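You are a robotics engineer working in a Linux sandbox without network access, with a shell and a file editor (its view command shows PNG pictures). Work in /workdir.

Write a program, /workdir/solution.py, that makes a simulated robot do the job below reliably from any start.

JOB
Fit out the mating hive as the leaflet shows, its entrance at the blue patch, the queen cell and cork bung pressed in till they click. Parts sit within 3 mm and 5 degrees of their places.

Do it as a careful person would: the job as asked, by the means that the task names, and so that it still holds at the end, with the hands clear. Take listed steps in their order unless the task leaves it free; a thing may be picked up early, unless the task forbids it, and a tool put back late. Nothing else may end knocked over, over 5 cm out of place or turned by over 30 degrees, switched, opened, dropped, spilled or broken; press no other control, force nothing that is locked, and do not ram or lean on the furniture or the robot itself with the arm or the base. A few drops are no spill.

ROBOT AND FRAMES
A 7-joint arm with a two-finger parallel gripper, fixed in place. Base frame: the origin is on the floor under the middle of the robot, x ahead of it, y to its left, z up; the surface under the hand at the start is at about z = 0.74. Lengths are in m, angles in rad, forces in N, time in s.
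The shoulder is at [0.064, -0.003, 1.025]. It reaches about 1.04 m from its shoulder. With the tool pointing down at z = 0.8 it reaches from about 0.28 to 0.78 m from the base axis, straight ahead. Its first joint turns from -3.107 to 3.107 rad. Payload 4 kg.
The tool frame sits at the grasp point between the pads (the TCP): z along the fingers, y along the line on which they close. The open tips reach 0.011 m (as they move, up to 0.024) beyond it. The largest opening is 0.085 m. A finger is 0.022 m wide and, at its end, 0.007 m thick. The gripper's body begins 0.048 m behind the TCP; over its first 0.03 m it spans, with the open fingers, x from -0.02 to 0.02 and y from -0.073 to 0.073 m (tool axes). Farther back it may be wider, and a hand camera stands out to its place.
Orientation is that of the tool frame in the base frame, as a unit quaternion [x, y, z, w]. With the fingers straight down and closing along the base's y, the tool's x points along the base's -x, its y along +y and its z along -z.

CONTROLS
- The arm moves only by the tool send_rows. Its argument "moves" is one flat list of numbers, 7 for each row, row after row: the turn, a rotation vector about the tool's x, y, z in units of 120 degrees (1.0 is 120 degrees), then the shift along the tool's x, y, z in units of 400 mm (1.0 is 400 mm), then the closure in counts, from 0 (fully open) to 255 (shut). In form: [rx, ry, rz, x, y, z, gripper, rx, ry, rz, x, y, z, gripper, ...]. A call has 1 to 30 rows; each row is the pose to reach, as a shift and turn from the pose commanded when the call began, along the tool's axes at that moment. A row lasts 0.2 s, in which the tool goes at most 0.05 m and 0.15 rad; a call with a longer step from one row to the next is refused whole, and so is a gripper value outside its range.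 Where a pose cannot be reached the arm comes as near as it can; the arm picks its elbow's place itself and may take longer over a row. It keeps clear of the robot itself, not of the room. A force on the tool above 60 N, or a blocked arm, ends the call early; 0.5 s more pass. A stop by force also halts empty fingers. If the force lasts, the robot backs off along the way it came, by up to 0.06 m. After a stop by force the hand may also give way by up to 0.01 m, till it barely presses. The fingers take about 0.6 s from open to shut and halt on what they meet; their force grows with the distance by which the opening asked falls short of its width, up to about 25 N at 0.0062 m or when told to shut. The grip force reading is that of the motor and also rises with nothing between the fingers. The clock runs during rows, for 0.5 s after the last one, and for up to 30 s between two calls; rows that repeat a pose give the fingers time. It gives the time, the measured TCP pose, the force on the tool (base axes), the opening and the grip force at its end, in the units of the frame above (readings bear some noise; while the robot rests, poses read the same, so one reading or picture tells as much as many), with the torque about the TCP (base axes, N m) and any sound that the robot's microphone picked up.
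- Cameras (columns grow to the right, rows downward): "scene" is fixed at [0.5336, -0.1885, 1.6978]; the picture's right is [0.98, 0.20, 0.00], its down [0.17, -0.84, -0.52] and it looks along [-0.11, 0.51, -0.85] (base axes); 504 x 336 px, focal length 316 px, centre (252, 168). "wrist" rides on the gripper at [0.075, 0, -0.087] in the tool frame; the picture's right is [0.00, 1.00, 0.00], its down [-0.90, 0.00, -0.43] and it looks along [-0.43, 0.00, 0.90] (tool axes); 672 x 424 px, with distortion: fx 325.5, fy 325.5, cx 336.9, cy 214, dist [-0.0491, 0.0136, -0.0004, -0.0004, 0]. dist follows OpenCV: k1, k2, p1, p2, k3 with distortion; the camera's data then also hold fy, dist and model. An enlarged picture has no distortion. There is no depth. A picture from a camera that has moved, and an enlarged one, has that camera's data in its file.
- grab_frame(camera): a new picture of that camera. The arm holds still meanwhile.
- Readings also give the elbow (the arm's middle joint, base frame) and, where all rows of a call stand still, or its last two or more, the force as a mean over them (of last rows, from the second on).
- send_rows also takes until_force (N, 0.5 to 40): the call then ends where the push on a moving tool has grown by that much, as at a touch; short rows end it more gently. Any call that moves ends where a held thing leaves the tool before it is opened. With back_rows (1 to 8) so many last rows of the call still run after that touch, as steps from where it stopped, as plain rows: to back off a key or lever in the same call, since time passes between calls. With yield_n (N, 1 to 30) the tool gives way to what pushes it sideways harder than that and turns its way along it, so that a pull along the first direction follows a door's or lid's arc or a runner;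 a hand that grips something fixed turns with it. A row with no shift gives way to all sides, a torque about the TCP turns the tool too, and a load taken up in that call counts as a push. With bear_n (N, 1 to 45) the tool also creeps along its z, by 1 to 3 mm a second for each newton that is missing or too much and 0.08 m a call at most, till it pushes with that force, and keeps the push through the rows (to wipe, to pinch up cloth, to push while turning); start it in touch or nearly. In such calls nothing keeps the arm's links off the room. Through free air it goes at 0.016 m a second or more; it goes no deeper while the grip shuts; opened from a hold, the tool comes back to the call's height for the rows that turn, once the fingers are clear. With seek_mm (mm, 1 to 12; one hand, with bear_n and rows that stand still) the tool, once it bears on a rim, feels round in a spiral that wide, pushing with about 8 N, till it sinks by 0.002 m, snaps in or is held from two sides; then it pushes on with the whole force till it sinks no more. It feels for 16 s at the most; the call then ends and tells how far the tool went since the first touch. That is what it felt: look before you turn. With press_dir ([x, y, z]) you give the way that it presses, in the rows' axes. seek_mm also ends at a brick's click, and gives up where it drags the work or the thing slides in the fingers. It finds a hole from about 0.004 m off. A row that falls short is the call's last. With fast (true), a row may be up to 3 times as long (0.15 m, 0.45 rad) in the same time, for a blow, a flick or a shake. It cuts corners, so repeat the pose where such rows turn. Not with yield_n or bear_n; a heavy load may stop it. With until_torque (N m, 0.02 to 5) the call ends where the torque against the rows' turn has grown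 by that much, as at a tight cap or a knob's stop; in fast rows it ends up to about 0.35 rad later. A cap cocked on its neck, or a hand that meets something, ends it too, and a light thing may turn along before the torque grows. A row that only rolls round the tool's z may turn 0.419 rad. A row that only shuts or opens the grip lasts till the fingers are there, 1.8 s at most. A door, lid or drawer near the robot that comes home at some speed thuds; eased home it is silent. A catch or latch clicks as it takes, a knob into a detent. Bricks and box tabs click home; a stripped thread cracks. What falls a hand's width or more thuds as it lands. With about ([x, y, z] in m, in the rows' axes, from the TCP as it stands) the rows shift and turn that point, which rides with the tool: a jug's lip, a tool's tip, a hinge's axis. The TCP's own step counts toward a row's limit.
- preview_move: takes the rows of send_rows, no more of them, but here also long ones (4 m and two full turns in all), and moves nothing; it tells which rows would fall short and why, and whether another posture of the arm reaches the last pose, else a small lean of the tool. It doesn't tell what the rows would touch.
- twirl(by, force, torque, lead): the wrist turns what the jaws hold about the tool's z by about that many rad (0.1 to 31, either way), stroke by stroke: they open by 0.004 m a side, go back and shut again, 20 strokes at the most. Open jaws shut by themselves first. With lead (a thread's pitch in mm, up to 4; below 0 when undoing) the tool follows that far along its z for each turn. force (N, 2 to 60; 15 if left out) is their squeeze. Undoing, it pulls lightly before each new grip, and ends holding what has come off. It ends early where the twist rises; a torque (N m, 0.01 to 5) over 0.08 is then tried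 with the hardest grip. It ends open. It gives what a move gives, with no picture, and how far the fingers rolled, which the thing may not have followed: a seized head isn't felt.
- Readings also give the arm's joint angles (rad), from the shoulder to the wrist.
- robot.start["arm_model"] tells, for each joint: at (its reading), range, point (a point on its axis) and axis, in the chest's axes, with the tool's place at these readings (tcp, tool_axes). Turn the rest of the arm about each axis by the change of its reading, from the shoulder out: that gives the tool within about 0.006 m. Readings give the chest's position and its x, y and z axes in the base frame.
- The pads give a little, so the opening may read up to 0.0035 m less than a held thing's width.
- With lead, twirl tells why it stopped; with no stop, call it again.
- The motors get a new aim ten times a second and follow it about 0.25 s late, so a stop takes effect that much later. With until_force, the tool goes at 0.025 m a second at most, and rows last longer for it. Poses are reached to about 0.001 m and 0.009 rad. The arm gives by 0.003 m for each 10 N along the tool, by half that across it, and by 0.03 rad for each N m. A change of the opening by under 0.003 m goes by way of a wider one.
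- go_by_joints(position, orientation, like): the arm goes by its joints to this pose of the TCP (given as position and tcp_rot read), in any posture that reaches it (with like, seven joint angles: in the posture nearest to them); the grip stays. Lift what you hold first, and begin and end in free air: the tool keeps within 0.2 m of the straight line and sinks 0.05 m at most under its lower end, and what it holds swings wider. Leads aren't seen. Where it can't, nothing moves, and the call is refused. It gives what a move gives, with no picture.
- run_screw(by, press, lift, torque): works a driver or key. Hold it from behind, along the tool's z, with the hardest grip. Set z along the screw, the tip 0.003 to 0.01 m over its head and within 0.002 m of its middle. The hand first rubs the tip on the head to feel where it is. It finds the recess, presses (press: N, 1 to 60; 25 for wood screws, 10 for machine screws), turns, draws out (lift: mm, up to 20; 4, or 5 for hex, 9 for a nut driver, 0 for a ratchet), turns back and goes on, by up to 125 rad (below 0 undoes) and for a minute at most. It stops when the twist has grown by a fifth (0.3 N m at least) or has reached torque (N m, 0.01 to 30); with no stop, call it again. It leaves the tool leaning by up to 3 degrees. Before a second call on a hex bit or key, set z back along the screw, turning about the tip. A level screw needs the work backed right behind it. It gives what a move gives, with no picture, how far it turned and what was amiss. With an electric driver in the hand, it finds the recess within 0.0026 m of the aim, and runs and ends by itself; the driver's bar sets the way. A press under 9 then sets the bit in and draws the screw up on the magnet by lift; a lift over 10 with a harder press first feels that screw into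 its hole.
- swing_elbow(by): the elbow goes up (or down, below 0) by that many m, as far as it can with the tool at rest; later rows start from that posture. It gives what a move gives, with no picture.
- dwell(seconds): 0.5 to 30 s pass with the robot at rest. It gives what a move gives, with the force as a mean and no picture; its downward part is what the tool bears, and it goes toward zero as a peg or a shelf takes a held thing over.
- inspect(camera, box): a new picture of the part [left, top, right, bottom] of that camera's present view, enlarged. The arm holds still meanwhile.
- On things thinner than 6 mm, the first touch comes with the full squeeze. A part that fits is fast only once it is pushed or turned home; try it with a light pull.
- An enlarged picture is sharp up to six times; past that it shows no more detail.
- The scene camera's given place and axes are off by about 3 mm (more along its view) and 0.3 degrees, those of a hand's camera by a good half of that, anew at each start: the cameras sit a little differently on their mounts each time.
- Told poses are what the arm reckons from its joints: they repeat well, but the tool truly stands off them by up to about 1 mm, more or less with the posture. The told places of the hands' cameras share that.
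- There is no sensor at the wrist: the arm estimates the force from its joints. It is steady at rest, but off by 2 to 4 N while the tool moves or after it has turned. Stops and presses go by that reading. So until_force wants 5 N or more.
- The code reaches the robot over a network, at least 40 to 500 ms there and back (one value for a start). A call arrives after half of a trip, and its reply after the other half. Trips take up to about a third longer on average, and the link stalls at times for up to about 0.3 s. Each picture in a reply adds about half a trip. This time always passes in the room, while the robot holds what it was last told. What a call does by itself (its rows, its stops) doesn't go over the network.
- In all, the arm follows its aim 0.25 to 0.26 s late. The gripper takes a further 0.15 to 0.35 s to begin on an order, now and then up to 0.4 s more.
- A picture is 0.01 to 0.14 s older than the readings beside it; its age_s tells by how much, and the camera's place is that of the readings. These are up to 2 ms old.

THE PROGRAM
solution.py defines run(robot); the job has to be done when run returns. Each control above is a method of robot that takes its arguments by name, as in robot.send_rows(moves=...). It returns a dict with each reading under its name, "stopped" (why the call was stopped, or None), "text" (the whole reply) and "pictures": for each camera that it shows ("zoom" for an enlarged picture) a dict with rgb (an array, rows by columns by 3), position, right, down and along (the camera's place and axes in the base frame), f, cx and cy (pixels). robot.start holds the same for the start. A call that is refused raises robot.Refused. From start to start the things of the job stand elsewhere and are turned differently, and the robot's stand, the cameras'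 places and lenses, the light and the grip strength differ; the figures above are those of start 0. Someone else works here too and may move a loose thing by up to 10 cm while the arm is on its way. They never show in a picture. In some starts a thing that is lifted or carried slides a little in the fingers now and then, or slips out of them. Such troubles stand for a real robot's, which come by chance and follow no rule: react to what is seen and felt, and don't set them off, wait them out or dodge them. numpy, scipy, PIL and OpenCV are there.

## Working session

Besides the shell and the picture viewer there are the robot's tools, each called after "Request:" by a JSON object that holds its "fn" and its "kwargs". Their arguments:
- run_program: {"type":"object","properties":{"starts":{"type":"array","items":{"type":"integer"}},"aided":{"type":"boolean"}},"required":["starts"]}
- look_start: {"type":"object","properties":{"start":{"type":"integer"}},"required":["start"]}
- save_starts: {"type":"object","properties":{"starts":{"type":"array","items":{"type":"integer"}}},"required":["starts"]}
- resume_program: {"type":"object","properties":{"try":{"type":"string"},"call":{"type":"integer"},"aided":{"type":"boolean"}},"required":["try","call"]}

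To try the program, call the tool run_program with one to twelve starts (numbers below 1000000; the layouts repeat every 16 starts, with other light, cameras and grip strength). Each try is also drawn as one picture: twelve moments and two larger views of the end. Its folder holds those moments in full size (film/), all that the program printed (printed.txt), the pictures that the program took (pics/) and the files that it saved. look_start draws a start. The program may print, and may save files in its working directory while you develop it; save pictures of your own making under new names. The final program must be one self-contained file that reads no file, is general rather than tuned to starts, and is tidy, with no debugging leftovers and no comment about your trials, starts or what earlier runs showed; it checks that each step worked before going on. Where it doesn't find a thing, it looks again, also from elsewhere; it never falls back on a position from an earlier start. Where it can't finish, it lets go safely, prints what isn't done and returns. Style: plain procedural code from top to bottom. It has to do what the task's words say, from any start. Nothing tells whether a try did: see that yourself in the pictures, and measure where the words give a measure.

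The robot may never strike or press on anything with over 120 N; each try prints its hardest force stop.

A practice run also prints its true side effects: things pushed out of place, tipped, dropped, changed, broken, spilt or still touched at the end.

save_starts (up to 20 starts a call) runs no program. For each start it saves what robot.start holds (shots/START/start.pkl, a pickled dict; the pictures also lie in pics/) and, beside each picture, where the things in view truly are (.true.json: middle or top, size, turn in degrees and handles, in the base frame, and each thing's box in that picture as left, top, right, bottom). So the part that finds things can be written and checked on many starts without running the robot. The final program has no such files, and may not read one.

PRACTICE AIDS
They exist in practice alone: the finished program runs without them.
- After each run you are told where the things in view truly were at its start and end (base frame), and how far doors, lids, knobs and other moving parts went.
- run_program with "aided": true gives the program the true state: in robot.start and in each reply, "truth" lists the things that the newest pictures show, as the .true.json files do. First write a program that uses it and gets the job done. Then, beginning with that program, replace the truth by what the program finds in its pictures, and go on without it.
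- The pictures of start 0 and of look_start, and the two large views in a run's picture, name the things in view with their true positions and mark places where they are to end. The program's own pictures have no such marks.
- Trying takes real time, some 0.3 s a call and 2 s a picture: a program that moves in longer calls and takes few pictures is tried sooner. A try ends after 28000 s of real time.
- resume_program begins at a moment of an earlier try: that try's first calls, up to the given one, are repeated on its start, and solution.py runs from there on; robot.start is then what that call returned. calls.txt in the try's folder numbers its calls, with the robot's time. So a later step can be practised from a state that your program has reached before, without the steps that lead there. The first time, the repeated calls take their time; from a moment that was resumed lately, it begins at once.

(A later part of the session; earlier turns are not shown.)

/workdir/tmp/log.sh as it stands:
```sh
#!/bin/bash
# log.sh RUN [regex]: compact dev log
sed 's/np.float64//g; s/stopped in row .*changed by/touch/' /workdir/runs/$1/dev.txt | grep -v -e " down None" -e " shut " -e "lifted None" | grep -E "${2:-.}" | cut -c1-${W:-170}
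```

Request:
{"fn": "run_program", "kwargs": {"starts": [64,65,66,67,68,69,70,71,72,73,74,77], "aided": true}}

```text
start 64: the program ran to its end; ended at 467 s after 251 calls; force stops 0; side effects: none; picture: runs/018_start64/film.png
truly, at the start (base frame, m): hive body middle [0.164, 0.793, 0.79], turned 131.0 degrees; floor grille middle [0.201, 0.41, 0.748], turned -50.0 degrees; feeder tub middle [0.41, 0.248, 0.786], turned -43.0 degrees; comb frame middle [0.58, 0.346, 0.788], turned -45.0 degrees; fondant block middle [0.341, 0.273, 0.78], turned -47.0 degrees; comb frame middle [0.608, 0.318, 0.788], turned -45.0 degrees; comb frame middle [0.636, 0.29, 0.788], turned -45.0 degrees; comb frame middle [0.665, 0.261, 0.788], turned -45.0 degrees; entrance gate middle [0.269, 0.332, 0.771], turned -45.0 degrees; comb frame middle [0.693, 0.233, 0.788], turned -45.0 degrees; crown board middle [0.551, 0.117, 0.753], turned -43.0 degrees; hive roof middle [0.051, 0.634, 0.769], turned -45.0 degrees; queen excluder middle [0.726, 0.2, 0.796], turned -45.0 degrees; queen cell middle [0.258, 0.463, 0.762], turned 45.0 degrees; cork bung middle [0.335, 0.386, 0.75], turned 36.0 degrees
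truly, at the end (base frame, m): hive body middle [0.438, 0.48, 0.82], turned -45.0 degrees; floor grille middle [0.201, 0.41, 0.748], turned -50.0 degrees; feeder tub middle [0.507, 0.419, 0.816], turned -45.0 degrees; comb frame middle [0.582, 0.343, 0.788], turned -45.0 degrees; fondant block middle [0.314, 0.271, 0.758], turned 142.0 degrees; comb frame middle [0.608, 0.318, 0.788], turned -45.0 degrees; comb frame middle [0.636, 0.29, 0.788], turned -45.0 degrees; comb frame middle [0.665, 0.261, 0.788], turned -45.0 degrees; entrance gate middle [0.269, 0.332, 0.771], turned -45.0 degrees; comb frame middle [0.693, 0.233, 0.788], turned -45.0 degrees; crown board middle [0.551, 0.117, 0.753], turned -43.0 degrees; hive roof middle [0.051, 0.634, 0.769], turned -45.0 degrees; queen excluder middle [0.506, 0.294, 0.783], turned -21.0 degrees; queen cell middle [0.258, 0.463, 0.762], turned 45.0 degrees; cork bung middle [0.335, 0.386, 0.75], turned 36.0 degrees; leaflet middle [0.604, 0.614, 0.873], turned -38.0 degrees

start 65: the program ran to its end; ended at 369 s after 234 calls; force stops 0; side effects: none; picture: runs/018_start65/film.png
truly, at the start (base frame, m): hive body middle [0.271, 0.647, 0.79], turned -44.0 degrees; floor grille middle [0.238, 0.383, 0.748], turned -49.0 degrees; feeder tub middle [0.47, 0.197, 0.786], turned -53.0 degrees; comb frame middle [0.615, 0.311, 0.788], turned -45.0 degrees; fondant block middle [0.395, 0.269, 0.78], turned -50.0 degrees; comb frame middle [0.644, 0.283, 0.788], turned -45.0 degrees; comb frame middle [0.672, 0.254, 0.788], turned -45.0 degrees; comb frame middle [0.7, 0.226, 0.788], turned -45.0 degrees; entrance gate middle [0.304, 0.297, 0.771], turned -45.0 degrees; comb frame middle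 [0.728, 0.198, 0.788], turned -45.0 degrees; crown board middle [0.632, 0.07, 0.753], turned -47.0 degrees; hive roof middle [0.113, 0.562, 0.769], turned -45.0 degrees; queen excluder middle [0.762, 0.164, 0.796], turned -45.0 degrees; queen cell middle [0.308, 0.355, 0.759], turned 67.0 degrees; cork bung middle [0.39, 0.349, 0.75], turned 159.0 degrees
truly, at the end (base frame, m): hive body middle [0.475, 0.446, 0.82], turned -45.0 degrees; floor grille middle [0.237, 0.384, 0.748], turned -49.0 degrees; feeder tub middle [0.541, 0.389, 0.816], turned -48.0 degrees; comb frame middle [0.615, 0.311, 0.788], turned -45.0 degrees; fondant block middle [0.395, 0.269, 0.78], turned -50.0 degrees; comb frame middle [0.644, 0.283, 0.788], turned -45.0 degrees; comb frame middle [0.672, 0.254, 0.788], turned -45.0 degrees; comb frame middle [0.7, 0.226, 0.788], turned -45.0 degrees; entrance gate middle [0.332, 0.372, 0.743], turned 55.0 degrees; comb frame middle [0.728, 0.198, 0.788], turned -45.0 degrees; crown board middle [0.632, 0.07, 0.753], turned -47.0 degrees; hive roof middle [0.113, 0.562, 0.769], turned -45.0 degrees; queen excluder middle [0.518, 0.408, 0.818], turned -46.0 degrees; queen cell middle [0.279, 0.337, 0.759], turned 85.0 degrees; cork bung middle [0.403, 0.323, 0.75], turned -141.0 degrees; leaflet middle [0.689, 0.563, 0.873], turned -52.0 degrees

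start 66: the program ran to its end; ended at 254 s after 159 calls; force stops 0; side effects: none; picture: runs/018_start66/film.png
truly, at the start (base frame, m): hive body middle [0.532, 0.32, 0.79], turned -87.0 degrees; floor grille middle [0.285, 0.168, 0.748], turned -100.0 degrees; feeder tub middle [0.303, -0.105, 0.786], turned 91.0 degrees; comb frame middle [0.505, -0.165, 0.788], turned -90.0 degrees; fondant block middle [0.333, -0.034, 0.78], turned -84.0 degrees; comb frame middle [0.505, -0.205, 0.788], turned -90.0 degrees; comb frame middle [0.505, -0.245, 0.788], turned -90.0 degrees; comb frame middle [0.505, -0.285, 0.788], turned -90.0 degrees; entrance gate middle [0.275, 0.045, 0.771], turned -90.0 degrees; comb frame middle [0.505, -0.325, 0.788], turned -90.0 degrees; crown board middle [0.346, -0.312, 0.753], turned -88.0 degrees; hive roof middle [0.338, 0.399, 0.769], turned -89.0 degrees; queen excluder middle [0.505, -0.372, 0.796], turned -90.0 degrees; queen cell middle [0.363, 0.07, 0.759], turned -57.0 degrees; cork bung middle [0.366, 0.039, 0.75], turned -8.0 degrees
truly, at the end (base frame, m): hive body middle [0.515, 0.078, 0.825], turned -86.0 degrees; floor grille middle [0.388, 0.13, 0.778], turned -87.0 degrees; feeder tub middle [0.303, -0.105, 0.786], turned 91.0 degrees; comb frame middle [0.505, -0.165, 0.788], turned -90.0 degrees; fondant block middle [0.333, -0.034, 0.78], turned -84.0 degrees; comb frame middle [0.505, -0.205, 0.788], turned -90.0 degrees; comb frame middle [0.505, -0.245, 0.788], turned -90.0 degrees; comb frame middle [0.505, -0.285, 0.788], turned -90.0 degrees; entrance gate middle [0.275, 0.045, 0.771], turned -90.0 degrees; crown board middle [0.346, -0.312, 0.753], turned -88.0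 degrees; hive roof middle [0.338, 0.399, 0.769], turned -89.0 degrees; queen excluder middle [0.505, -0.372, 0.796], turned -90.0 degrees; queen cell middle [0.363, 0.07, 0.759], turned -57.0 degrees; cork bung middle [0.366, 0.039, 0.75], turned -8.0 degrees; leaflet middle [0.78, 0.011, 0.873], turned -106.0 degrees

start 67: the program ran to its end; ended at 747 s after 453 calls; force stops 0; side effects: none; picture: runs/018_start67/film.png
truly, at the start (base frame, m): hive body middle [0.241, 0.764, 0.79], turned -46.0 degrees; floor grille middle [0.226, 0.416, 0.748], turned -49.0 degrees; feeder tub middle [0.446, 0.209, 0.786], turned -48.0 degrees; comb frame middle [0.58, 0.346, 0.788], turned -45.0 degrees; fondant block middle [0.369, 0.329, 0.78], turned -62.0 degrees; comb frame middle [0.608, 0.318, 0.788], turned -45.0 degrees; comb frame middle [0.636, 0.29, 0.788], turned -45.0 degrees; comb frame middle [0.665, 0.261, 0.788], turned -45.0 degrees; entrance gate middle [0.269, 0.332, 0.771], turned -45.0 degrees; comb frame middle [0.693, 0.233, 0.788], turned -45.0 degrees; crown board middle [0.615, 0.072, 0.753], turned -38.0 degrees; hive roof middle [0.07, 0.641, 0.769], turned -41.0 degrees; queen excluder middle [0.726, 0.2, 0.796], turned -45.0 degrees; queen cell middle [0.235, 0.579, 0.759], turned -128.0 degrees; cork bung middle [0.453, 0.65, 0.75], turned 95.0 degrees
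truly, at the end (base frame, m): hive body middle [0.439, 0.481, 0.82], turned -45.0 degrees; floor grille middle [0.226, 0.416, 0.748], turned -49.0 degrees; feeder tub middle [0.508, 0.42, 0.816], turned -44.0 degrees; comb frame middle [0.371, 0.555, 0.828], turned -45.0 degrees; fondant block middle [0.458, 0.394, 0.909], turned -51.0 degrees; comb frame middle [0.374, 0.268, 0.76], turned 40.0 degrees; comb frame middle [0.636, 0.29, 0.788], turned -45.0 degrees; comb frame middle [0.665, 0.261, 0.788], turned -45.0 degrees; entrance gate middle [0.269, 0.332, 0.771], turned -45.0 degrees; comb frame middle [0.693, 0.233, 0.788], turned -45.0 degrees; crown board middle [0.469, 0.467, 0.913], turned -32.0 degrees; hive roof middle [0.07, 0.641, 0.769], turned -41.0 degrees; queen excluder middle [0.435, 0.284, 0.761], turned -135.0 degrees; queen cell middle [0.367, 0.169, 0.749], turned 169.0 degrees; cork bung middle [0.324, 0.377, 0.75], turned 135.0 degrees

start 68: the program ran to its end; ended at 444 s after 264 calls; force stops 0; side effects: none; picture: runs/018_start68/film.png
truly, at the start (base frame, m): hive body middle [0.332, 0.832, 0.79], turned -27.0 degrees; floor grille middle [0.232, 0.414, 0.748], turned -55.0 degrees; feeder tub middle [0.435, 0.191, 0.786], turned -49.0 degrees; comb frame middle [0.615, 0.311, 0.788], turned -45.0 degrees; fondant block middle [0.381, 0.243, 0.78], turned -47.0 degrees; comb frame middle [0.644, 0.283, 0.788], turned -45.0 degrees; comb frame middle [0.672, 0.254, 0.788], turned -45.0 degrees; comb frame middle [0.7, 0.226, 0.788], turned -45.0 degrees; entrance gate middle [0.304, 0.297, 0.771], turned -45.0 degrees; comb frame middle [0.728, 0.198, 0.788], turned -45.0 degrees; crown board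 middle [0.593, 0.066, 0.753], turned -45.0 degrees; hive roof middle [0.111, 0.606, 0.769], turned -48.0 degrees; queen excluder middle [0.762, 0.164, 0.796], turned -45.0 degrees; queen cell middle [0.33, 0.416, 0.759], turned -45.0 degrees; cork bung middle [0.374, 0.338, 0.75], turned -4.0 degrees
truly, at the end (base frame, m): hive body middle [0.474, 0.444, 0.82], turned -45.0 degrees; floor grille middle [0.232, 0.414, 0.748], turned -55.0 degrees; feeder tub middle [0.541, 0.381, 0.816], turned -45.0 degrees; comb frame middle [0.615, 0.311, 0.788], turned -45.0 degrees; fondant block middle [0.541, 0.381, 0.814], turned -46.0 degrees; comb frame middle [0.644, 0.283, 0.788], turned -45.0 degrees; comb frame middle [0.672, 0.254, 0.788], turned -45.0 degrees; comb frame middle [0.7, 0.226, 0.788], turned -45.0 degrees; entrance gate middle [0.356, 0.435, 0.792], turned 132.0 degrees; crown board middle [0.593, 0.066, 0.753], turned -45.0 degrees; hive roof middle [0.111, 0.606, 0.769], turned -48.0 degrees; queen excluder middle [0.518, 0.407, 0.818], turned -45.0 degrees; queen cell middle [0.33, 0.416, 0.759], turned -45.0 degrees; cork bung middle [0.374, 0.338, 0.75], turned -4.0 degrees; leaflet middle [0.669, 0.565, 0.873], turned -51.0 degrees

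start 69: the program ran to its end; ended at 591 s after 387 calls; force stops 0; side effects: mh fondant is still touched; picture: runs/018_start69/film.png
truly, at the start (base frame, m): hive body middle [0.604, 0.423, 0.79], turned 9.0 degrees; floor grille middle [0.282, 0.144, 0.748], turned -95.0 degrees; feeder tub middle [0.335, -0.135, 0.786], turned -99.0 degrees; comb frame middle [0.505, -0.165, 0.788], turned -90.0 degrees; fondant block middle [0.339, -0.032, 0.78], turned -76.0 degrees; comb frame middle [0.505, -0.205, 0.788], turned -90.0 degrees; comb frame middle [0.505, -0.245, 0.788], turned -90.0 degrees; comb frame middle [0.505, -0.285, 0.788], turned -90.0 degrees; entrance gate middle [0.275, 0.045, 0.771], turned -90.0 degrees; comb frame middle [0.505, -0.325, 0.788], turned -90.0 degrees; crown board middle [0.332, -0.335, 0.753], turned -81.0 degrees; hive roof middle [0.321, 0.369, 0.769], turned 83.0 degrees; queen excluder middle [0.505, -0.372, 0.796], turned -90.0 degrees; queen cell middle [0.36, 0.145, 0.762], turned 0.0 degrees; cork bung middle [0.358, 0.047, 0.75], turned -69.0 degrees; leaflet middle [0.759, 0.052, 0.873], turned -98.0 degrees
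truly, at the end (base frame, m): hive body middle [0.5, 0.031, 0.82], turned -90.0 degrees; floor grille middle [0.282, 0.144, 0.748], turned -95.0 degrees; feeder tub middle [0.505, -0.061, 0.816], turned -90.0 degrees; comb frame middle [0.505, 0.13, 0.828], turned -90.0 degrees; fondant block middle [0.204, 0.01, 0.752], turned 180.0 degrees; comb frame middle [0.502, 0.049, 0.876], turned -89.0 degrees; comb frame middle [0.505, -0.248, 0.788], turned -90.0 degrees; comb frame middle [0.505, -0.285, 0.788], turned -90.0 degrees; entrance gate middle [0.274, 0.045, 0.771], turned -90.0 degrees; comb frame middle [0.505, -0.327, 0.788], turned -90.0 degrees; crown board middle [0.52, -0.212, 0.863], turned -73.0 degrees; hive roof middle [0.321, 0.369, 0.769], turned 83.0 degrees; queen excluder middle [0.645, -0.332, 0.742], turned 146.0 degrees; queen cell middle [0.329, 0.133, 0.761], turned 164.0 degrees; cork bung middle [0.358, 0.047, 0.75], turned -69.0 degrees

start 70: the program ran to its end; ended at 670 s after 377 calls; force stops 0; side effects: none; picture: runs/018_start70/film.png
truly, at the start (base frame, m): hive body middle [0.218, 0.747, 0.79], turned -42.0 degrees; floor grille middle [0.156, 0.445, 0.748], turned 49.0 degrees; feeder tub middle [0.368, 0.283, 0.786], turned -45.0 degrees; comb frame middle [0.544, 0.382, 0.788], turned -45.0 degrees; fondant block middle [0.334, 0.345, 0.78], turned -53.0 degrees; comb frame middle [0.573, 0.354, 0.788], turned -45.0 degrees; comb frame middle [0.601, 0.325, 0.788], turned -45.0 degrees; comb frame middle [0.629, 0.297, 0.788], turned -45.0 degrees; entrance gate middle [0.233, 0.368, 0.771], turned -45.0 degrees; comb frame middle [0.658, 0.269, 0.788], turned -45.0 degrees; crown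 board middle [0.52, 0.165, 0.753], turned -51.0 degrees; hive roof middle [0.044, 0.652, 0.769], turned -46.0 degrees; queen excluder middle [0.691, 0.235, 0.796], turned -45.0 degrees; queen cell middle [0.223, 0.499, 0.762], turned 45.0 degrees; cork bung middle [0.317, 0.425, 0.75], turned -33.0 degrees
truly, at the end (base frame, m): hive body middle [0.404, 0.516, 0.82], turned -45.0 degrees; floor grille middle [0.156, 0.445, 0.748], turned 49.0 degrees; feeder tub middle [0.472, 0.455, 0.816], turned -44.0 degrees; comb frame middle [0.544, 0.382, 0.788], turned -45.0 degrees; fondant block middle [0.473, 0.458, 0.814], turned -44.0 degrees; comb frame middle [0.573, 0.354, 0.788], turned -45.0 degrees; comb frame middle [0.601, 0.325, 0.788], turned -45.0 degrees; comb frame middle [0.629, 0.297, 0.788], turned -45.0 degrees; entrance gate middle [0.294, 0.459, 0.76], turned 45.0 degrees; comb frame middle [0.658, 0.269, 0.788], turned -45.0 degrees; crown board middle [0.52, 0.165, 0.753], turned -51.0 degrees; hive roof middle [0.044, 0.652, 0.769], turned -46.0 degrees; queen excluder middle [0.448, 0.479, 0.818], turned -45.0 degrees; queen cell middle [0.223, 0.499, 0.762], turned 45.0 degrees; cork bung middle [0.32, 0.422, 0.75], turned -38.0 degrees; leaflet middle [0.555, 0.701, 0.873], turned -43.0 degrees

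start 71: the program ran to its end; ended at 824 s after 457 calls; force stops 0; side effects: mh feeder on the floor; mh frame1 on the floor; mh roof was dropped, not set down; mh feeder was dropped, not set down; picture: runs/018_start71/film.png
truly, at the start (base frame, m): hive body middle [0.24, 0.836, 0.79], turned -116.0 degrees; floor grille middle [0.169, 0.387, 0.748], turned -29.0 degrees; feeder tub middle [0.359, 0.21, 0.786], turned -54.0 degrees; comb frame middle [0.545, 0.311, 0.788], turned -45.0 degrees; fondant block middle [0.309, 0.269, 0.78], turned -46.0 degrees; comb frame middle [0.573, 0.283, 0.788], turned -45.0 degrees; comb frame middle [0.601, 0.254, 0.788], turned -45.0 degrees; comb frame middle [0.629, 0.226, 0.788], turned -45.0 degrees; entrance gate middle [0.233, 0.297, 0.771], turned -45.0 degrees; comb frame middle [0.658, 0.198, 0.788], turned -45.0 degrees; crown board middle [0.527, 0.091, 0.753], turned -44.0 degrees; hive roof middle [0.046, 0.62, 0.769], turned -49.0 degrees; queen excluder middle [0.691, 0.164, 0.796], turned -45.0 degrees; queen cell middle [0.209, 0.462, 0.759], turned -158.0 degrees; cork bung middle [0.304, 0.34, 0.75], turned 46.0 degrees
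truly, at the end (base frame, m): hive body middle [0.404, 0.445, 0.82], turned -45.0 degrees; floor grille middle [0.169, 0.387, 0.748], turned -29.0 degrees; comb frame middle [0.284, 0.099, 0.008], turned -88.0 degrees; fondant block middle [0.309, 0.269, 0.78], turned -46.0 degrees; comb frame middle [0.573, 0.283, 0.788], turned -45.0 degrees; comb frame middle [0.601, 0.254, 0.788], turned -45.0 degrees; comb frame middle [0.629, 0.226, 0.788], turned -45.0 degrees; entrance gate middle [0.268, 0.332, 0.743], turned 175.0 degrees; comb frame middle [0.658, 0.198, 0.788], turned -45.0 degrees; crown board middle [0.409, 0.449, 0.877], turned -45.0 degrees; hive roof middle [0.132, 0.639, 0.77], turned -45.0 degrees; cork bung middle [0.432, 0.378, 0.886], turned -85.0 degrees

start 72: the program ran to its end; ended at 338 s after 163 calls; force stops 0; side effects: none; picture: runs/018_start72/film.png
truly, at the start (base frame, m): hive body middle [0.594, 0.338, 0.79], turned 87.0 degrees; floor grille middle [0.332, 0.094, 0.748], turned -88.0 degrees; feeder tub middle [0.379, -0.195, 0.786], turned -101.0 degrees; comb frame middle [0.555, -0.215, 0.788], turned -90.0 degrees; fondant block middle [0.393, -0.089, 0.78], turned -91.0 degrees; comb frame middle [0.555, -0.255, 0.788], turned -90.0 degrees; comb frame middle [0.555, -0.295, 0.788], turned -90.0 degrees; comb frame middle [0.555, -0.335, 0.788], turned -90.0 degrees; entrance gate middle [0.325, -0.005, 0.771], turned -90.0 degrees; comb frame middle [0.555, -0.375, 0.788], turned -90.0 degrees; crown board middle [0.382, -0.388, 0.753], turned -93.0 degrees; hive roof middle [0.376, 0.313, 0.769], turned -92.0 degrees; queen excluder middle [0.555, -0.422, 0.796], turned -90.0 degrees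; queen cell middle [0.481, 0.191, 0.759], turned -173.0 degrees; cork bung middle [0.421, -0.015, 0.75], turned 41.0 degrees
truly, at the end (base frame, m): hive body middle [0.503, 0.026, 0.822], turned -28.0 degrees; floor grille middle [0.425, 0.061, 0.78], turned 168.0 degrees; feeder tub middle [0.379, -0.195, 0.786], turned -101.0 degrees; comb frame middle [0.555, -0.215, 0.788], turned -90.0 degrees; fondant block middle [0.393, -0.089, 0.78], turned -91.0 degrees; comb frame middle [0.555, -0.255, 0.788], turned -90.0 degrees; comb frame middle [0.555, -0.295, 0.788], turned -90.0 degrees; comb frame middle [0.555, -0.335, 0.788], turned -90.0 degrees; entrance gate middle [0.325, -0.005, 0.771], turned -90.0 degrees; comb frame middle [0.555, -0.375, 0.788], turned -90.0 degrees; crown board middle [0.382, -0.388, 0.753], turned -93.0 degrees; hive roof middle [0.376, 0.313, 0.769], turned -92.0 degrees; queen excluder middle [0.555, -0.422, 0.796], turned -90.0 degrees; queen cell middle [0.481, 0.191, 0.759], turned -173.0 degrees; cork bung middle [0.421, -0.015, 0.75], turned 41.0 degrees; leaflet middle [0.836, -0.021, 0.873], turned -85.0 degrees

start 73: the program ran to its end; ended at 471 s after 295 calls; force stops 0; side effects: none; picture: runs/018_start73/film.png
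truly, at the start (base frame, m): hive body middle [0.299, 0.761, 0.79], turned -60.0 degrees; floor grille middle [0.28, 0.339, 0.748], turned -45.0 degrees; feeder tub middle [0.482, 0.188, 0.786], turned -51.0 degrees; comb frame middle [0.651, 0.276, 0.788], turned -45.0 degrees; fondant block middle [0.419, 0.229, 0.78], turned -37.0 degrees; comb frame middle [0.679, 0.247, 0.788], turned -45.0 degrees; comb frame middle [0.707, 0.219, 0.788], turned -45.0 degrees; comb frame middle [0.735, 0.191, 0.788], turned -45.0 degrees; entrance gate middle [0.339, 0.262, 0.771], turned -45.0 degrees; comb frame middle [0.764, 0.162, 0.788], turned -45.0 degrees; crown board middle [0.616, 0.055, 0.753], turned -50.0 degrees; hive roof middle [0.096, 0.665, 0.769], turned -44.0 degrees; queen excluder middle [0.797, 0.129, 0.796], turned -45.0 degrees; queen cell middle [0.267, 0.534, 0.759], turned -103.0 degrees; cork bung middle [0.346, 0.518, 0.75], turned -115.0 degrees
truly, at the end (base frame, m): hive body middle [0.51, 0.41, 0.82], turned -45.0 degrees; floor grille middle [0.28, 0.339, 0.748], turned -45.0 degrees; feeder tub middle [0.512, 0.15, 0.776], turned -50.0 degrees; comb frame middle [0.651, 0.276, 0.788], turned -45.0 degrees; fondant block middle [0.584, 0.353, 0.815], turned -48.0 degrees; comb frame middle [0.521, 0.401, 0.876], turned -40.0 degrees; comb frame middle [0.707, 0.219, 0.788], turned -45.0 degrees; comb frame middle [0.735, 0.191, 0.788], turned -45.0 degrees; entrance gate middle [0.339, 0.262, 0.771], turned -45.0 degrees; comb frame middle [0.764, 0.162, 0.788], turned -45.0 degrees; crown board middle [0.616, 0.055, 0.753], turned -50.0 degrees; hive roof middle [0.096, 0.665, 0.769], turned -44.0 degrees; queen excluder middle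 [0.555, 0.373, 0.818], turned -45.0 degrees; queen cell middle [0.267, 0.534, 0.759], turned -103.0 degrees; cork bung middle [0.346, 0.518, 0.75], turned -115.0 degrees; leaflet middle [0.722, 0.491, 0.873], turned -49.0 degrees

start 74: the program ran to its end; ended at 494 s after 303 calls; force stops 0; side effects: none; picture: runs/018_start74/film.png
truly, at the start (base frame, m): hive body middle [0.596, 0.391, 0.79], turned 86.0 degrees; floor grille middle [0.343, 0.141, 0.748], turned -101.0 degrees; feeder tub middle [0.354, -0.195, 0.786], turned -117.0 degrees; comb frame middle [0.555, -0.215, 0.788], turned -90.0 degrees; fondant block middle [0.387, -0.072, 0.78], turned -136.0 degrees; comb frame middle [0.555, -0.255, 0.788], turned -90.0 degrees; comb frame middle [0.555, -0.295, 0.788], turned -90.0 degrees; comb frame middle [0.555, -0.335, 0.788], turned -90.0 degrees; entrance gate middle [0.325, -0.005, 0.771], turned -90.0 degrees; comb frame middle [0.555, -0.375, 0.788], turned -90.0 degrees; crown board middle [0.374, -0.446, 0.753], turned -97.0 degrees; hive roof middle [0.379, 0.372, 0.769], turned 89.0 degrees; queen excluder middle [0.555, -0.422, 0.796], turned -90.0 degrees; cork bung middle [0.405, 0.023, 0.75], turned 4.0 degrees
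truly, at the end (base frame, m): hive body middle [0.549, -0.021, 0.82], turned -90.0 degrees; floor grille middle [0.343, 0.141, 0.748], turned -101.0 degrees; feeder tub middle [0.544, -0.076, 0.893], turned 0.0 degrees; comb frame middle [0.555, -0.215, 0.788], turned -90.0 degrees; comb frame middle [0.578, -0.144, 0.91], turned -90.0 degrees; comb frame middle [0.555, -0.295, 0.788], turned -90.0 degrees; comb frame middle [0.544, -0.478, 0.752], turned 89.0 degrees; comb frame middle [0.555, -0.375, 0.788], turned -90.0 degrees; crown board middle [0.374, -0.446, 0.753], turned -97.0 degrees; hive roof middle [0.379, 0.372, 0.769], turned 89.0 degrees

start 77: the program ran to its end; ended at 664 s after 392 calls; force stops 0; side effects: none; picture: runs/018_start77/film.png
truly, at the start (base frame, m): hive body middle [0.293, 0.667, 0.79], turned -61.0 degrees; floor grille middle [0.277, 0.323, 0.748], turned -46.0 degrees; feeder tub middle [0.478, 0.183, 0.786], turned -49.0 degrees; comb frame middle [0.651, 0.276, 0.788], turned -45.0 degrees; fondant block middle [0.416, 0.229, 0.78], turned 145.0 degrees; comb frame middle [0.679, 0.247, 0.788], turned -45.0 degrees; comb frame middle [0.707, 0.219, 0.788], turned -45.0 degrees; comb frame middle [0.735, 0.191, 0.788], turned -45.0 degrees; entrance gate middle [0.339, 0.262, 0.771], turned -45.0 degrees; comb frame middle [0.764, 0.162, 0.788], turned -45.0 degrees; crown board middle [0.616, 0.052, 0.753], turned -42.0 degrees; hive roof middle [0.152, 0.52, 0.769], turned -45.0 degrees; queen excluder middle [0.797, 0.129, 0.796], turned -45.0 degrees; queen cell middle [0.329, 0.392, 0.762], turned 45.0 degrees; cork bung middle [0.391, 0.3, 0.75], turned -128.0 degrees
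truly, at the end (base frame, m): hive body middle [0.51, 0.41, 0.82], turned -45.0 degrees; floor grille middle [0.277, 0.323, 0.748], turned -46.0 degrees; feeder tub middle [0.579, 0.349, 0.816], turned -46.0 degrees; comb frame middle [0.651, 0.276, 0.788], turned -45.0 degrees; fondant block middle [0.579, 0.348, 0.814], turned 134.0 degrees; comb frame middle [0.679, 0.247, 0.788], turned -45.0 degrees; comb frame middle [0.707, 0.219, 0.788], turned -45.0 degrees; comb frame middle [0.735, 0.191, 0.788], turned -45.0 degrees; entrance gate middle [0.377, 0.327, 0.743], turned -27.0 degrees; comb frame middle [0.764, 0.162, 0.788], turned -45.0 degrees; crown board middle [0.616, 0.052, 0.753], turned -42.0 degrees; hive roof middle [0.152, 0.52, 0.769], turned -45.0 degrees; queen excluder middle [0.554, 0.372, 0.818], turned -45.0 degrees; queen cell middle [0.329, 0.392, 0.762], turned 45.0 degrees; cork bung middle [0.377, 0.276, 0.75], turned -130.0 degrees
```

```bash
cd /workdir; for r in runs/018_*; do echo ${r:5}; W=150 tmp/log.sh ${r:5} 'SEQ|DROPPED|FAILED|UNWIND|LOST|left the tool' | sed 's/^\[[0-9]* [0-9]*s /[/'; done; W=190 tmp/log.sh 018_start65 | sed -n '/PLAN tub/,$p' | head -20
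```

```text
018_start64
[p20] SEQ body,-excluder,tub,-fondant,frame 1,-frame 2,-crown,-cell
[p31] DROPPED excluder 27 at [158. -19. 183.] rests [180. -89.  13.] tilt 27 yaw 24
[p49] DROPPED fondant 45 at [ 88. -28. 158.] rests [  60. -241.  -12.] tilt 90 yaw -173
[p54] FAILED frame 1
018_start65
[p21] SEQ body,-gate,excluder,tub,fondant,-frame 1,-frame 3,-frame 5,-crown
[p32] DROPPED gate 28 at [-34. -89. 140.] rests [ -48. -157.  -27.] tilt 90 yaw 100
[p48] FAILED tub
018_start66
[p21] SEQ -grille,-body
[p28] DROPPED grille 24 at [-71. -43.  48.] rests [-100. -116.    8.] tilt 4 yaw 3
[p37] DROPPED body 33 at [-8. -0. 79.] rests [-48.  11.  55.] tilt 4 yaw 4
018_start67
[p25] SEQ body,-excluder,tub,-fondant,frame 1,-frame 2,-crown,-cell
[p41] DROPPED excluder 37 at [101. -13. 182.] rests [ 134. -148.   -9.] tilt 87 yaw -90
[p60] DROPPED fondant 56 at [ 78. -53. 158.] rests [ 76. -54. 139.] tilt 11 yaw -6
[p73] DROPPED frame 2 69 at [   4. -199.  158.] rests [ 104. -201.  -10.] tilt 86 yaw 85
[p82] DROPPED crown 78 at [ 10.   0. 202.] rests [ 31.   7. 143.] tilt 58 yaw 13
[p87] UNWIND [ 101.   18.   44.   73.  167.  -93. -152.]
[p88] UNWIND [  67.   23.   65.   74.  160.  -96. -104.]
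[p93] DROPPED cell 89 at [ 221. -227.   92.] rests [ 169. -276.  -21.] tilt 68 yaw -146
[p93] UNWIND [  50.   18.   41.   73.  168.  -93. -107.]
[p94] UNWIND [  80.   36.   94.   74.  143. -105.  -42.]
018_start68
[p23] SEQ body,-gate,excluder,tub,fondant,-frame 1,-frame 3,-frame 5,-crown
[p34] DROPPED gate 30 at [-36. -80. 140.] rests [-75. -95.  20.] tilt 90 yaw 177
[p52] FAILED fondant
018_start69
[p20] SEQ body,-excluder,tub,-fondant,frame 1,-frame 2,-crown,-cell
[p31] DROPPED excluder 27 at [222.  31. 183.] rests [364. 139. -29.] tilt 90 yaw -124
[p44] DROPPED fondant 40 at [ 86. -28. 157.] rests [  20. -299.  -19.] tilt 90 yaw -90
[p60] DROPPED frame 2 56 at [-57.   2. 158.] rests [-18.  -3. 106.] tilt 33 yaw 2
[p69] DROPPED crown 65 at [192.  41. 208.] rests [243.  15.  93.] tilt 10 yaw 17
[p78] DROPPED cell 74 at [-89. -68. 188.] rests [-102. -176.  -10.] tilt 165 yaw -106
018_start70
[p20] SEQ body,-gate,excluder,tub,fondant,-frame 1,-frame 3,-frame 5,-crown
[p31] DROPPED gate 27 at [-34. -89. 139.] rests [ -37. -122.  -10.] tilt 90 yaw 90
[p86] FAILED fondant
018_start71
[p20] SEQ body,-gate,-excluder,-tub,-frame 1,crown,-cell,-bung,-roof
[p33] DROPPED gate 29 at [ -32. -108.  141.] rests [ -16. -182.  -28.] tilt 90 yaw -140
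[p42] DROPPED excluder 38 at [ 68.   0. 183.] rests [51.  8. 96.] tilt 92 yaw -90
[p51] DROPPED tub 47 at [ 113. -120.  205.] rests [ 356.  276. -746.] tilt 90 yaw -177
[p58] DROPPED frame 1 54 at [  42. -145.  157.] rests [ 158. -343. -737.] tilt 99 yaw 63
[p58] UNWIND [ 15.  18. -27.  71.   8.  92.  89.]
[p58] UNWIND [-55.  -8. -46. 143. -26.  41. -54.]
[p66] UNWIND [ 90.  25.  31.  63. 167. -95. -82.]
[p67] UNWIND [ 101.   26.   74.   74.  154.  -98. -157.]
[p72] DROPPED cell 68 at [-49.   1. 142.] rests [-215. -112.  -12.] tilt 180 yaw -125
[p72] UNWIND [ 104.   32.   86.   74.  148. -101. -149.]
[p81] DROPPED bung 77 at [ 72. -24. 152.] rests [ 64. -32. 115.] tilt 0 yaw -40
[p90] DROPPED roof 86 at [-230.  -46.  187.] rests [-329.  -60.   -1.] tilt 0 yaw 0
018_start72
[p21] SEQ -grille,-body
[p28] DROPPED grille 24 at [-50. -23.  47.] rests [-70. -54.  14.] tilt 11 yaw -1
[p37] DROPPED body 33 at [-39. -47. 124.] rests [-46. -52.  52.] tilt 1 yaw 62
018_start73
[p21] SEQ body,excluder,-tub,-fondant,-frame 2,-frame 4
[p31]    >> send_rows ['stopped in row 8: the held thing left the tool; the commanded pose is now the measured one']
[p31]  lifted stopped in row 8: the held thing left the tool; the commanded pose is now the measured one 0.0 [ 0.  -0.4  0. ]
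[p36] DROPPED tub 32 at [ 137. -182.   51.] rests [ 186. -187.    6.] tilt 78 yaw -5
[p45] DROPPED fondant 41 at [ 91.  -0. 157.] rests [93.  7. 45.] tilt 90 yaw -3
[p54] DROPPED frame 2 50 at [ -9.  11. 158.] rests [ 15.  -3. 106.] tilt 33 yaw 5
[p58]    >> send_rows ['stopped in row 8: the held thing left the tool; the commanded pose is now the measured one']
[p58]  lifted stopped in row 8: the held thing left the tool; the commanded pose is now the measured one 0.0 [ 0.3 -0.2  1.3]
[p63] DROPPED frame 4 59 at [315.  -0.  54.] rests [315.  -1.  18.] tilt 0 yaw 0
018_start74
[p20] SEQ body,excluder,-tub,-fondant,-frame 2,-frame 4
[p35] DROPPED tub 31 at [ 96.  -8. 164.] rests [112. -35. 146.] tilt 0 yaw 1
[p44] DROPPED fondant 40 at [ 91.  -1. 257.] rests [-35.  -8.  16.] tilt 90 yaw 90
[p53] DROPPED frame 2 49 at [ 73.  22. 228.] rests [123.  24. 140.] tilt 0 yaw 0
[p62] DROPPED frame 4 58 at [254.  14. 278.] rests [457. -10. -18.] tilt 94 yaw 179
018_start77
[p20] SEQ body,-gate,excluder,tub,fondant,-frame 1,-frame 3,-frame 5,-crown
[p31] DROPPED gate 27 at [-33. -89. 140.] rests [ -35. -159.  -28.] tilt 90 yaw 18
[p89] FAILED fondant
[183 294s p38] PLAN tub {'pose': '[-0.   0.  99.9] [127.28 127.28   0.  ]', 'width': 50, 'cost': (63.440452931170256), 'name': 'tub', 'source': '[469.1 197.2 739.9] [ -0.02  -0.07 -53.52]', 
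[187 300s p39]   wide tub 0.74 0.3
[187 300s p39]   wide fondant 0.61 0.2
[187 300s p39]   wide crown 0.75 0.8
[187 300s p39]   wide bung 0.41 29.6
[194 310s p41] confirm bung [((0.75), '[402.9 322.9 740.1] [ 0.    0.   90.19]'), ((0.55), '[402.4 323.2 760. ] [166.34  68.79   0.  ]')]
[194 310s p41] PLAN tub {'pose': '[-0.   0.  99.9] [127.28 127.28   0.  ]', 'width': 50, 'cost': (63.440452931170256), 'name': 'tub', 'source': '[469.1 197.2 739.9] [ -0.02  -0.07 -53.52]', 
[198 316s p42]   wide tub 0.73 0.3
[198 316s p42]   wide fondant 0.61 0.4
[198 316s p42]   wide crown 0.73 0.8
[198 316s p42]   wide bung 0.56 0.8
[202 321s p43]  seen tub [ 0.3 -0.2 -0.2] [-0.07  0.    0.04] 0.76 joints [ 36.  32.  16. 101. -11.  49.  21.]
[210 334s p44]  in hand tub [ 0.1  0.3 -0.3] [-0.13 -0.09 -0.02] 0.72 5
[210 334s p44]  base body [-0.  -0.1  0. ] [ 0.01 -0.01  0.05] 0.69 joints [ 43.  46.  13.  48. -10.  87.  11.]
[217 346s p44]  inserted None 21 [  0.5   0.4 -21.2] [-0.01 -0.19  0.3 ] [ 0.4  1.1 -0.7] False
[224 353s p45] SEATED tub [-4.2  3.3  1. ] [ 0.81 -0.06 -3.03] [0.26, 0.63] (0.7894736842105263, (0.855))
[226 360s p45]    >> swing_elbow ['out of reach, approached as far as the arm can: row 1']
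[226 360s p45]   elbow [  71.   26.   32.   89.   -2.   52. -127.] [-0.2  0.1 -0.3] [-0.09  0.12  0.19]
[228 362s p46] SEATED tub [-4.2  1.5 -0. ] [-0.17 -0.02 -3.01] [0.67, 0.61] (0.744807121661721, (0.885))
[234 369s p48] confirm tub [((0.57), '[533.9 378.7 740. ] [  0.03   0.05 -48.1 ]'), ((0.52), '[540.3 384.4 740. ] [  0.     0.02 -48.12]')]
```

```bash
cd /workdir; for s in 68 70 77; do echo $s; W=170 tmp/log.sh 018_start$s | sed -n '/inserted None 2[01]/,$p' | grep -v -e wide -e elbow| head -12; done; echo 64;  W=190 tmp/log.sh 018_start64 | tail -8
```

```text
68
[213 370s p43]  inserted None 20 [  0.1   0.3 -20.6] [0.14 0.16 0.06] [-0.1 -0.3  0.8] False
[220 378s p44] SEATED tub [ 0.7 -2.5 -0.2] [-0.13 -0.05  0.21] [0.74, 0.68] (0.6720430107526881, (0.93))
[221 378s p44] leaflet 0.55 [ 44. 234. -30.] [ 0.  0. -9.]
[221 378s p44] PLAN fondant {'pose': '[-0.  0. 89.] [127.28 127.28   0.  ]', 'width': 36, 'cost': (78.29654502062948), 'name': 'fondant', 'source': '[381.1 244.  740.4] [
[229 391s p46]  seen fondant [0.1 0.2 0.4] [-0.04  0.06  0.04] 0.71 joints [ 45.  27.  11. 111.  -8.  42.  14.]
[237 404s p47]  in hand fondant [0.3 0.4 0.4] [-0.07 -0.29  0.05] 0.65 5
[237 404s p47]  base body [0.1 0.1 0.1] [0.01 0.   0.08] 0.72 joints [43. 46. 11. 50. -8. 84. 11.]
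[244 416s p47]  inserted None 32 [ -0.3  -0.1 -31.9] [-0.39  0.04  0.15] [-0.4  0.  -4.4] False
[251 425s p48] SEATED fondant [-1.5 -0.9 -0.3] [ 0.55 -0.26 -0.61] [0.38, 0.35] (0.8090452261306532, (0.995))
[255 433s p49] SEATED fondant [ 3.8 -3.6  2.2] [-4.13 -0.18 -0.37] [0.33, 0.38] (0.8386243386243386, (1.0))
[261 441s p51] confirm fondant [((0.42), '[537.9 380.4 740. ] [  0.01  -0.02 -45.47]'), ((0.29), '[548.9 391.2 740. ] [ -0.02  -0.   134.6 ]')]
[264 444s p52] confirm fondant [((0.55), '[540.5 383.2 740. ] [  0.01  -0.01 -45.44]'), ((0.28), '[550.9 393.4 740. ] [ -0.01   0.   134.55]')]
70
[202 383s p40]  inserted None 21 [  0.4   0.3 -21.2] [ 0.06 -0.08  0.24] [ 1.6  0.4 -1.2] False
[209 392s p41] SEATED tub [-0.1  0.1  0. ] [-0.31  0.08  0.61] [0.74, 0.68] (0.770949720670391, (0.895))
[210 392s p41] leaflet 0.35 [-26. 227. -30.] [-0. -0.  3.]
[210 392s p41] PLAN fondant {'pose': '[-0.  0. 89.] [127.28 127.28   0.  ]', 'width': 36, 'cost': (75.45971108630525), 'name': 'fondant', 'source': '[332.9 344.7 739.9] [
[218 406s p43]  seen fondant [-0.1  0.3 -0.1] [-0.17 -0.02 -0.01] 0.69 joints [ 49.  31.  -4. 104.   3.  45. -17.]
[226 420s p44]  in hand fondant [ 0.2 -0.1  0. ] [-0.05 -0.2   0.  ] 0.68 5
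[226 420s p44]  base body [ 0.2 -0.1  0.3] [-0.04  0.01 -0.05] 0.72 joints [46. 46. -5. 50.  4. 85. -4.]
[233 434s p44]  inserted None 26 [  0.9  -0.5 -25.5] [-0.13 -0.18 -0.04] [-0.4  0.7 -3.7] False
[240 444s p45] SEATED fondant [ 1.2  2.9 -1.1] [-0.43  0.28  0.24] [0.43, 0.37] (0.8702702702702703, (0.925))
[244 454s p46] SEATED fondant [-4.1  3.7 -0. ] [-0.29  0.26  0.34] [0.3, 0.35] (0.8648648648648649, (0.925))
[250 463s p48] confirm fondant [((0.45), '[471.7 453.8 740. ] [ -0.01  -0.01 135.83]'), ((0.3), '[483.5 466.  740. ] [ -0.02   0.   135.8 ]')]
[253 466s p49] confirm fondant [((0.44), '[469.6 452.2 740. ] [ -0.01  -0.   135.8 ]'), ((0.31), '[480.8 463.7 740. ] [ -0.02  -0.   135.76]')]
77
[230 404s p47]  inserted None 21 [  0.5  -0.  -21. ] [-0.   -0.04  0.01] [-1.5  0.  -1.3] False
[237 413s p48] SEATED tub [ 0.5 -0.2 -1.1] [-0.59 -0.05 -0.46] [0.68, 0.62] (0.7167630057803468, (0.865))
[238 413s p48] leaflet 0.49 [ 72. 290. -30.] [  0.   0. -12.]
[238 413s p48] PLAN fondant {'pose': '[-0.  0. 89.] [127.28 127.28   0.  ]', 'width': 36, 'cost': (96.82870210083172), 'name': 'fondant', 'source': '[415.8 229.  740.2] [
[246 427s p50]  seen fondant [0.5 0.7 0.4] [-0.1  -0.09  0.03] 0.76 joints [ 34.  29.   2. 107.  -2.  44.  25.]
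[254 441s p51]  in hand fondant [0.2 0.2 0.2] [ 0.15 -0.21  0.26] 0.63 5
[254 441s p51]  base body [-0.1 -0.2  0.1] [-0.07  0.01  0.01] 0.62 joints [36. 47.  6. 47. -4. 86. 13.]
[261 453s p51]  inserted None 32 [ -0.1   0.5 -31.5] [ 0.23  0.1  -0.2 ] [ 0.4 -0.5 -4. ] False
[268 462s p52] SEATED fondant [ 0.4  0.2 -0.2] [ 0.46  0.02 -0.9 ] [0.36, 0.32] (0.8434343434343434, (0.99))
[272 472s p53] SEATED fondant [-1.1  1.1  1.7] [-0.07 -0.06 -0.93] [0.4, 0.34] (0.8650793650793651, (0.98))
[278 480s p55] confirm fondant [((0.4), '[582.1 352.8 740. ] [ -0.01   0.   -46.42]'), ((0.3), '[588.7 359.  740. ] [  0.01  -0.01 133.55]')]
[281 483s p56] confirm fondant [((0.42), '[578.7 349.6 740. ] [ -0.    -0.   133.61]'), ((0.28), '[589.8 357.2 740. ] [  0.01   0.   133.61]')]
64
[251 467s p54] confirm frame 1 [((0.76), '[584.7 340.  747.9] [ -0.    -0.03 -45.07]'), ((0.49), '[598.  353.2 748.1] [ -0.04   0.04 134.94]')]
[251 467s p54]   wide frame 2 0.65 0.6
[251 467s p54]   wide frame 3 0.73 0.6
[251 467s p54]   wide frame 4 0.77 0.7
[251 467s p54]   wide frame 5 0.7 0.7
[251 467s p54] PLAN frame 1 None
[251 467s p54] FAILED frame 1
[251 467s p54] USAGE 257 MB 50 s cpu
```

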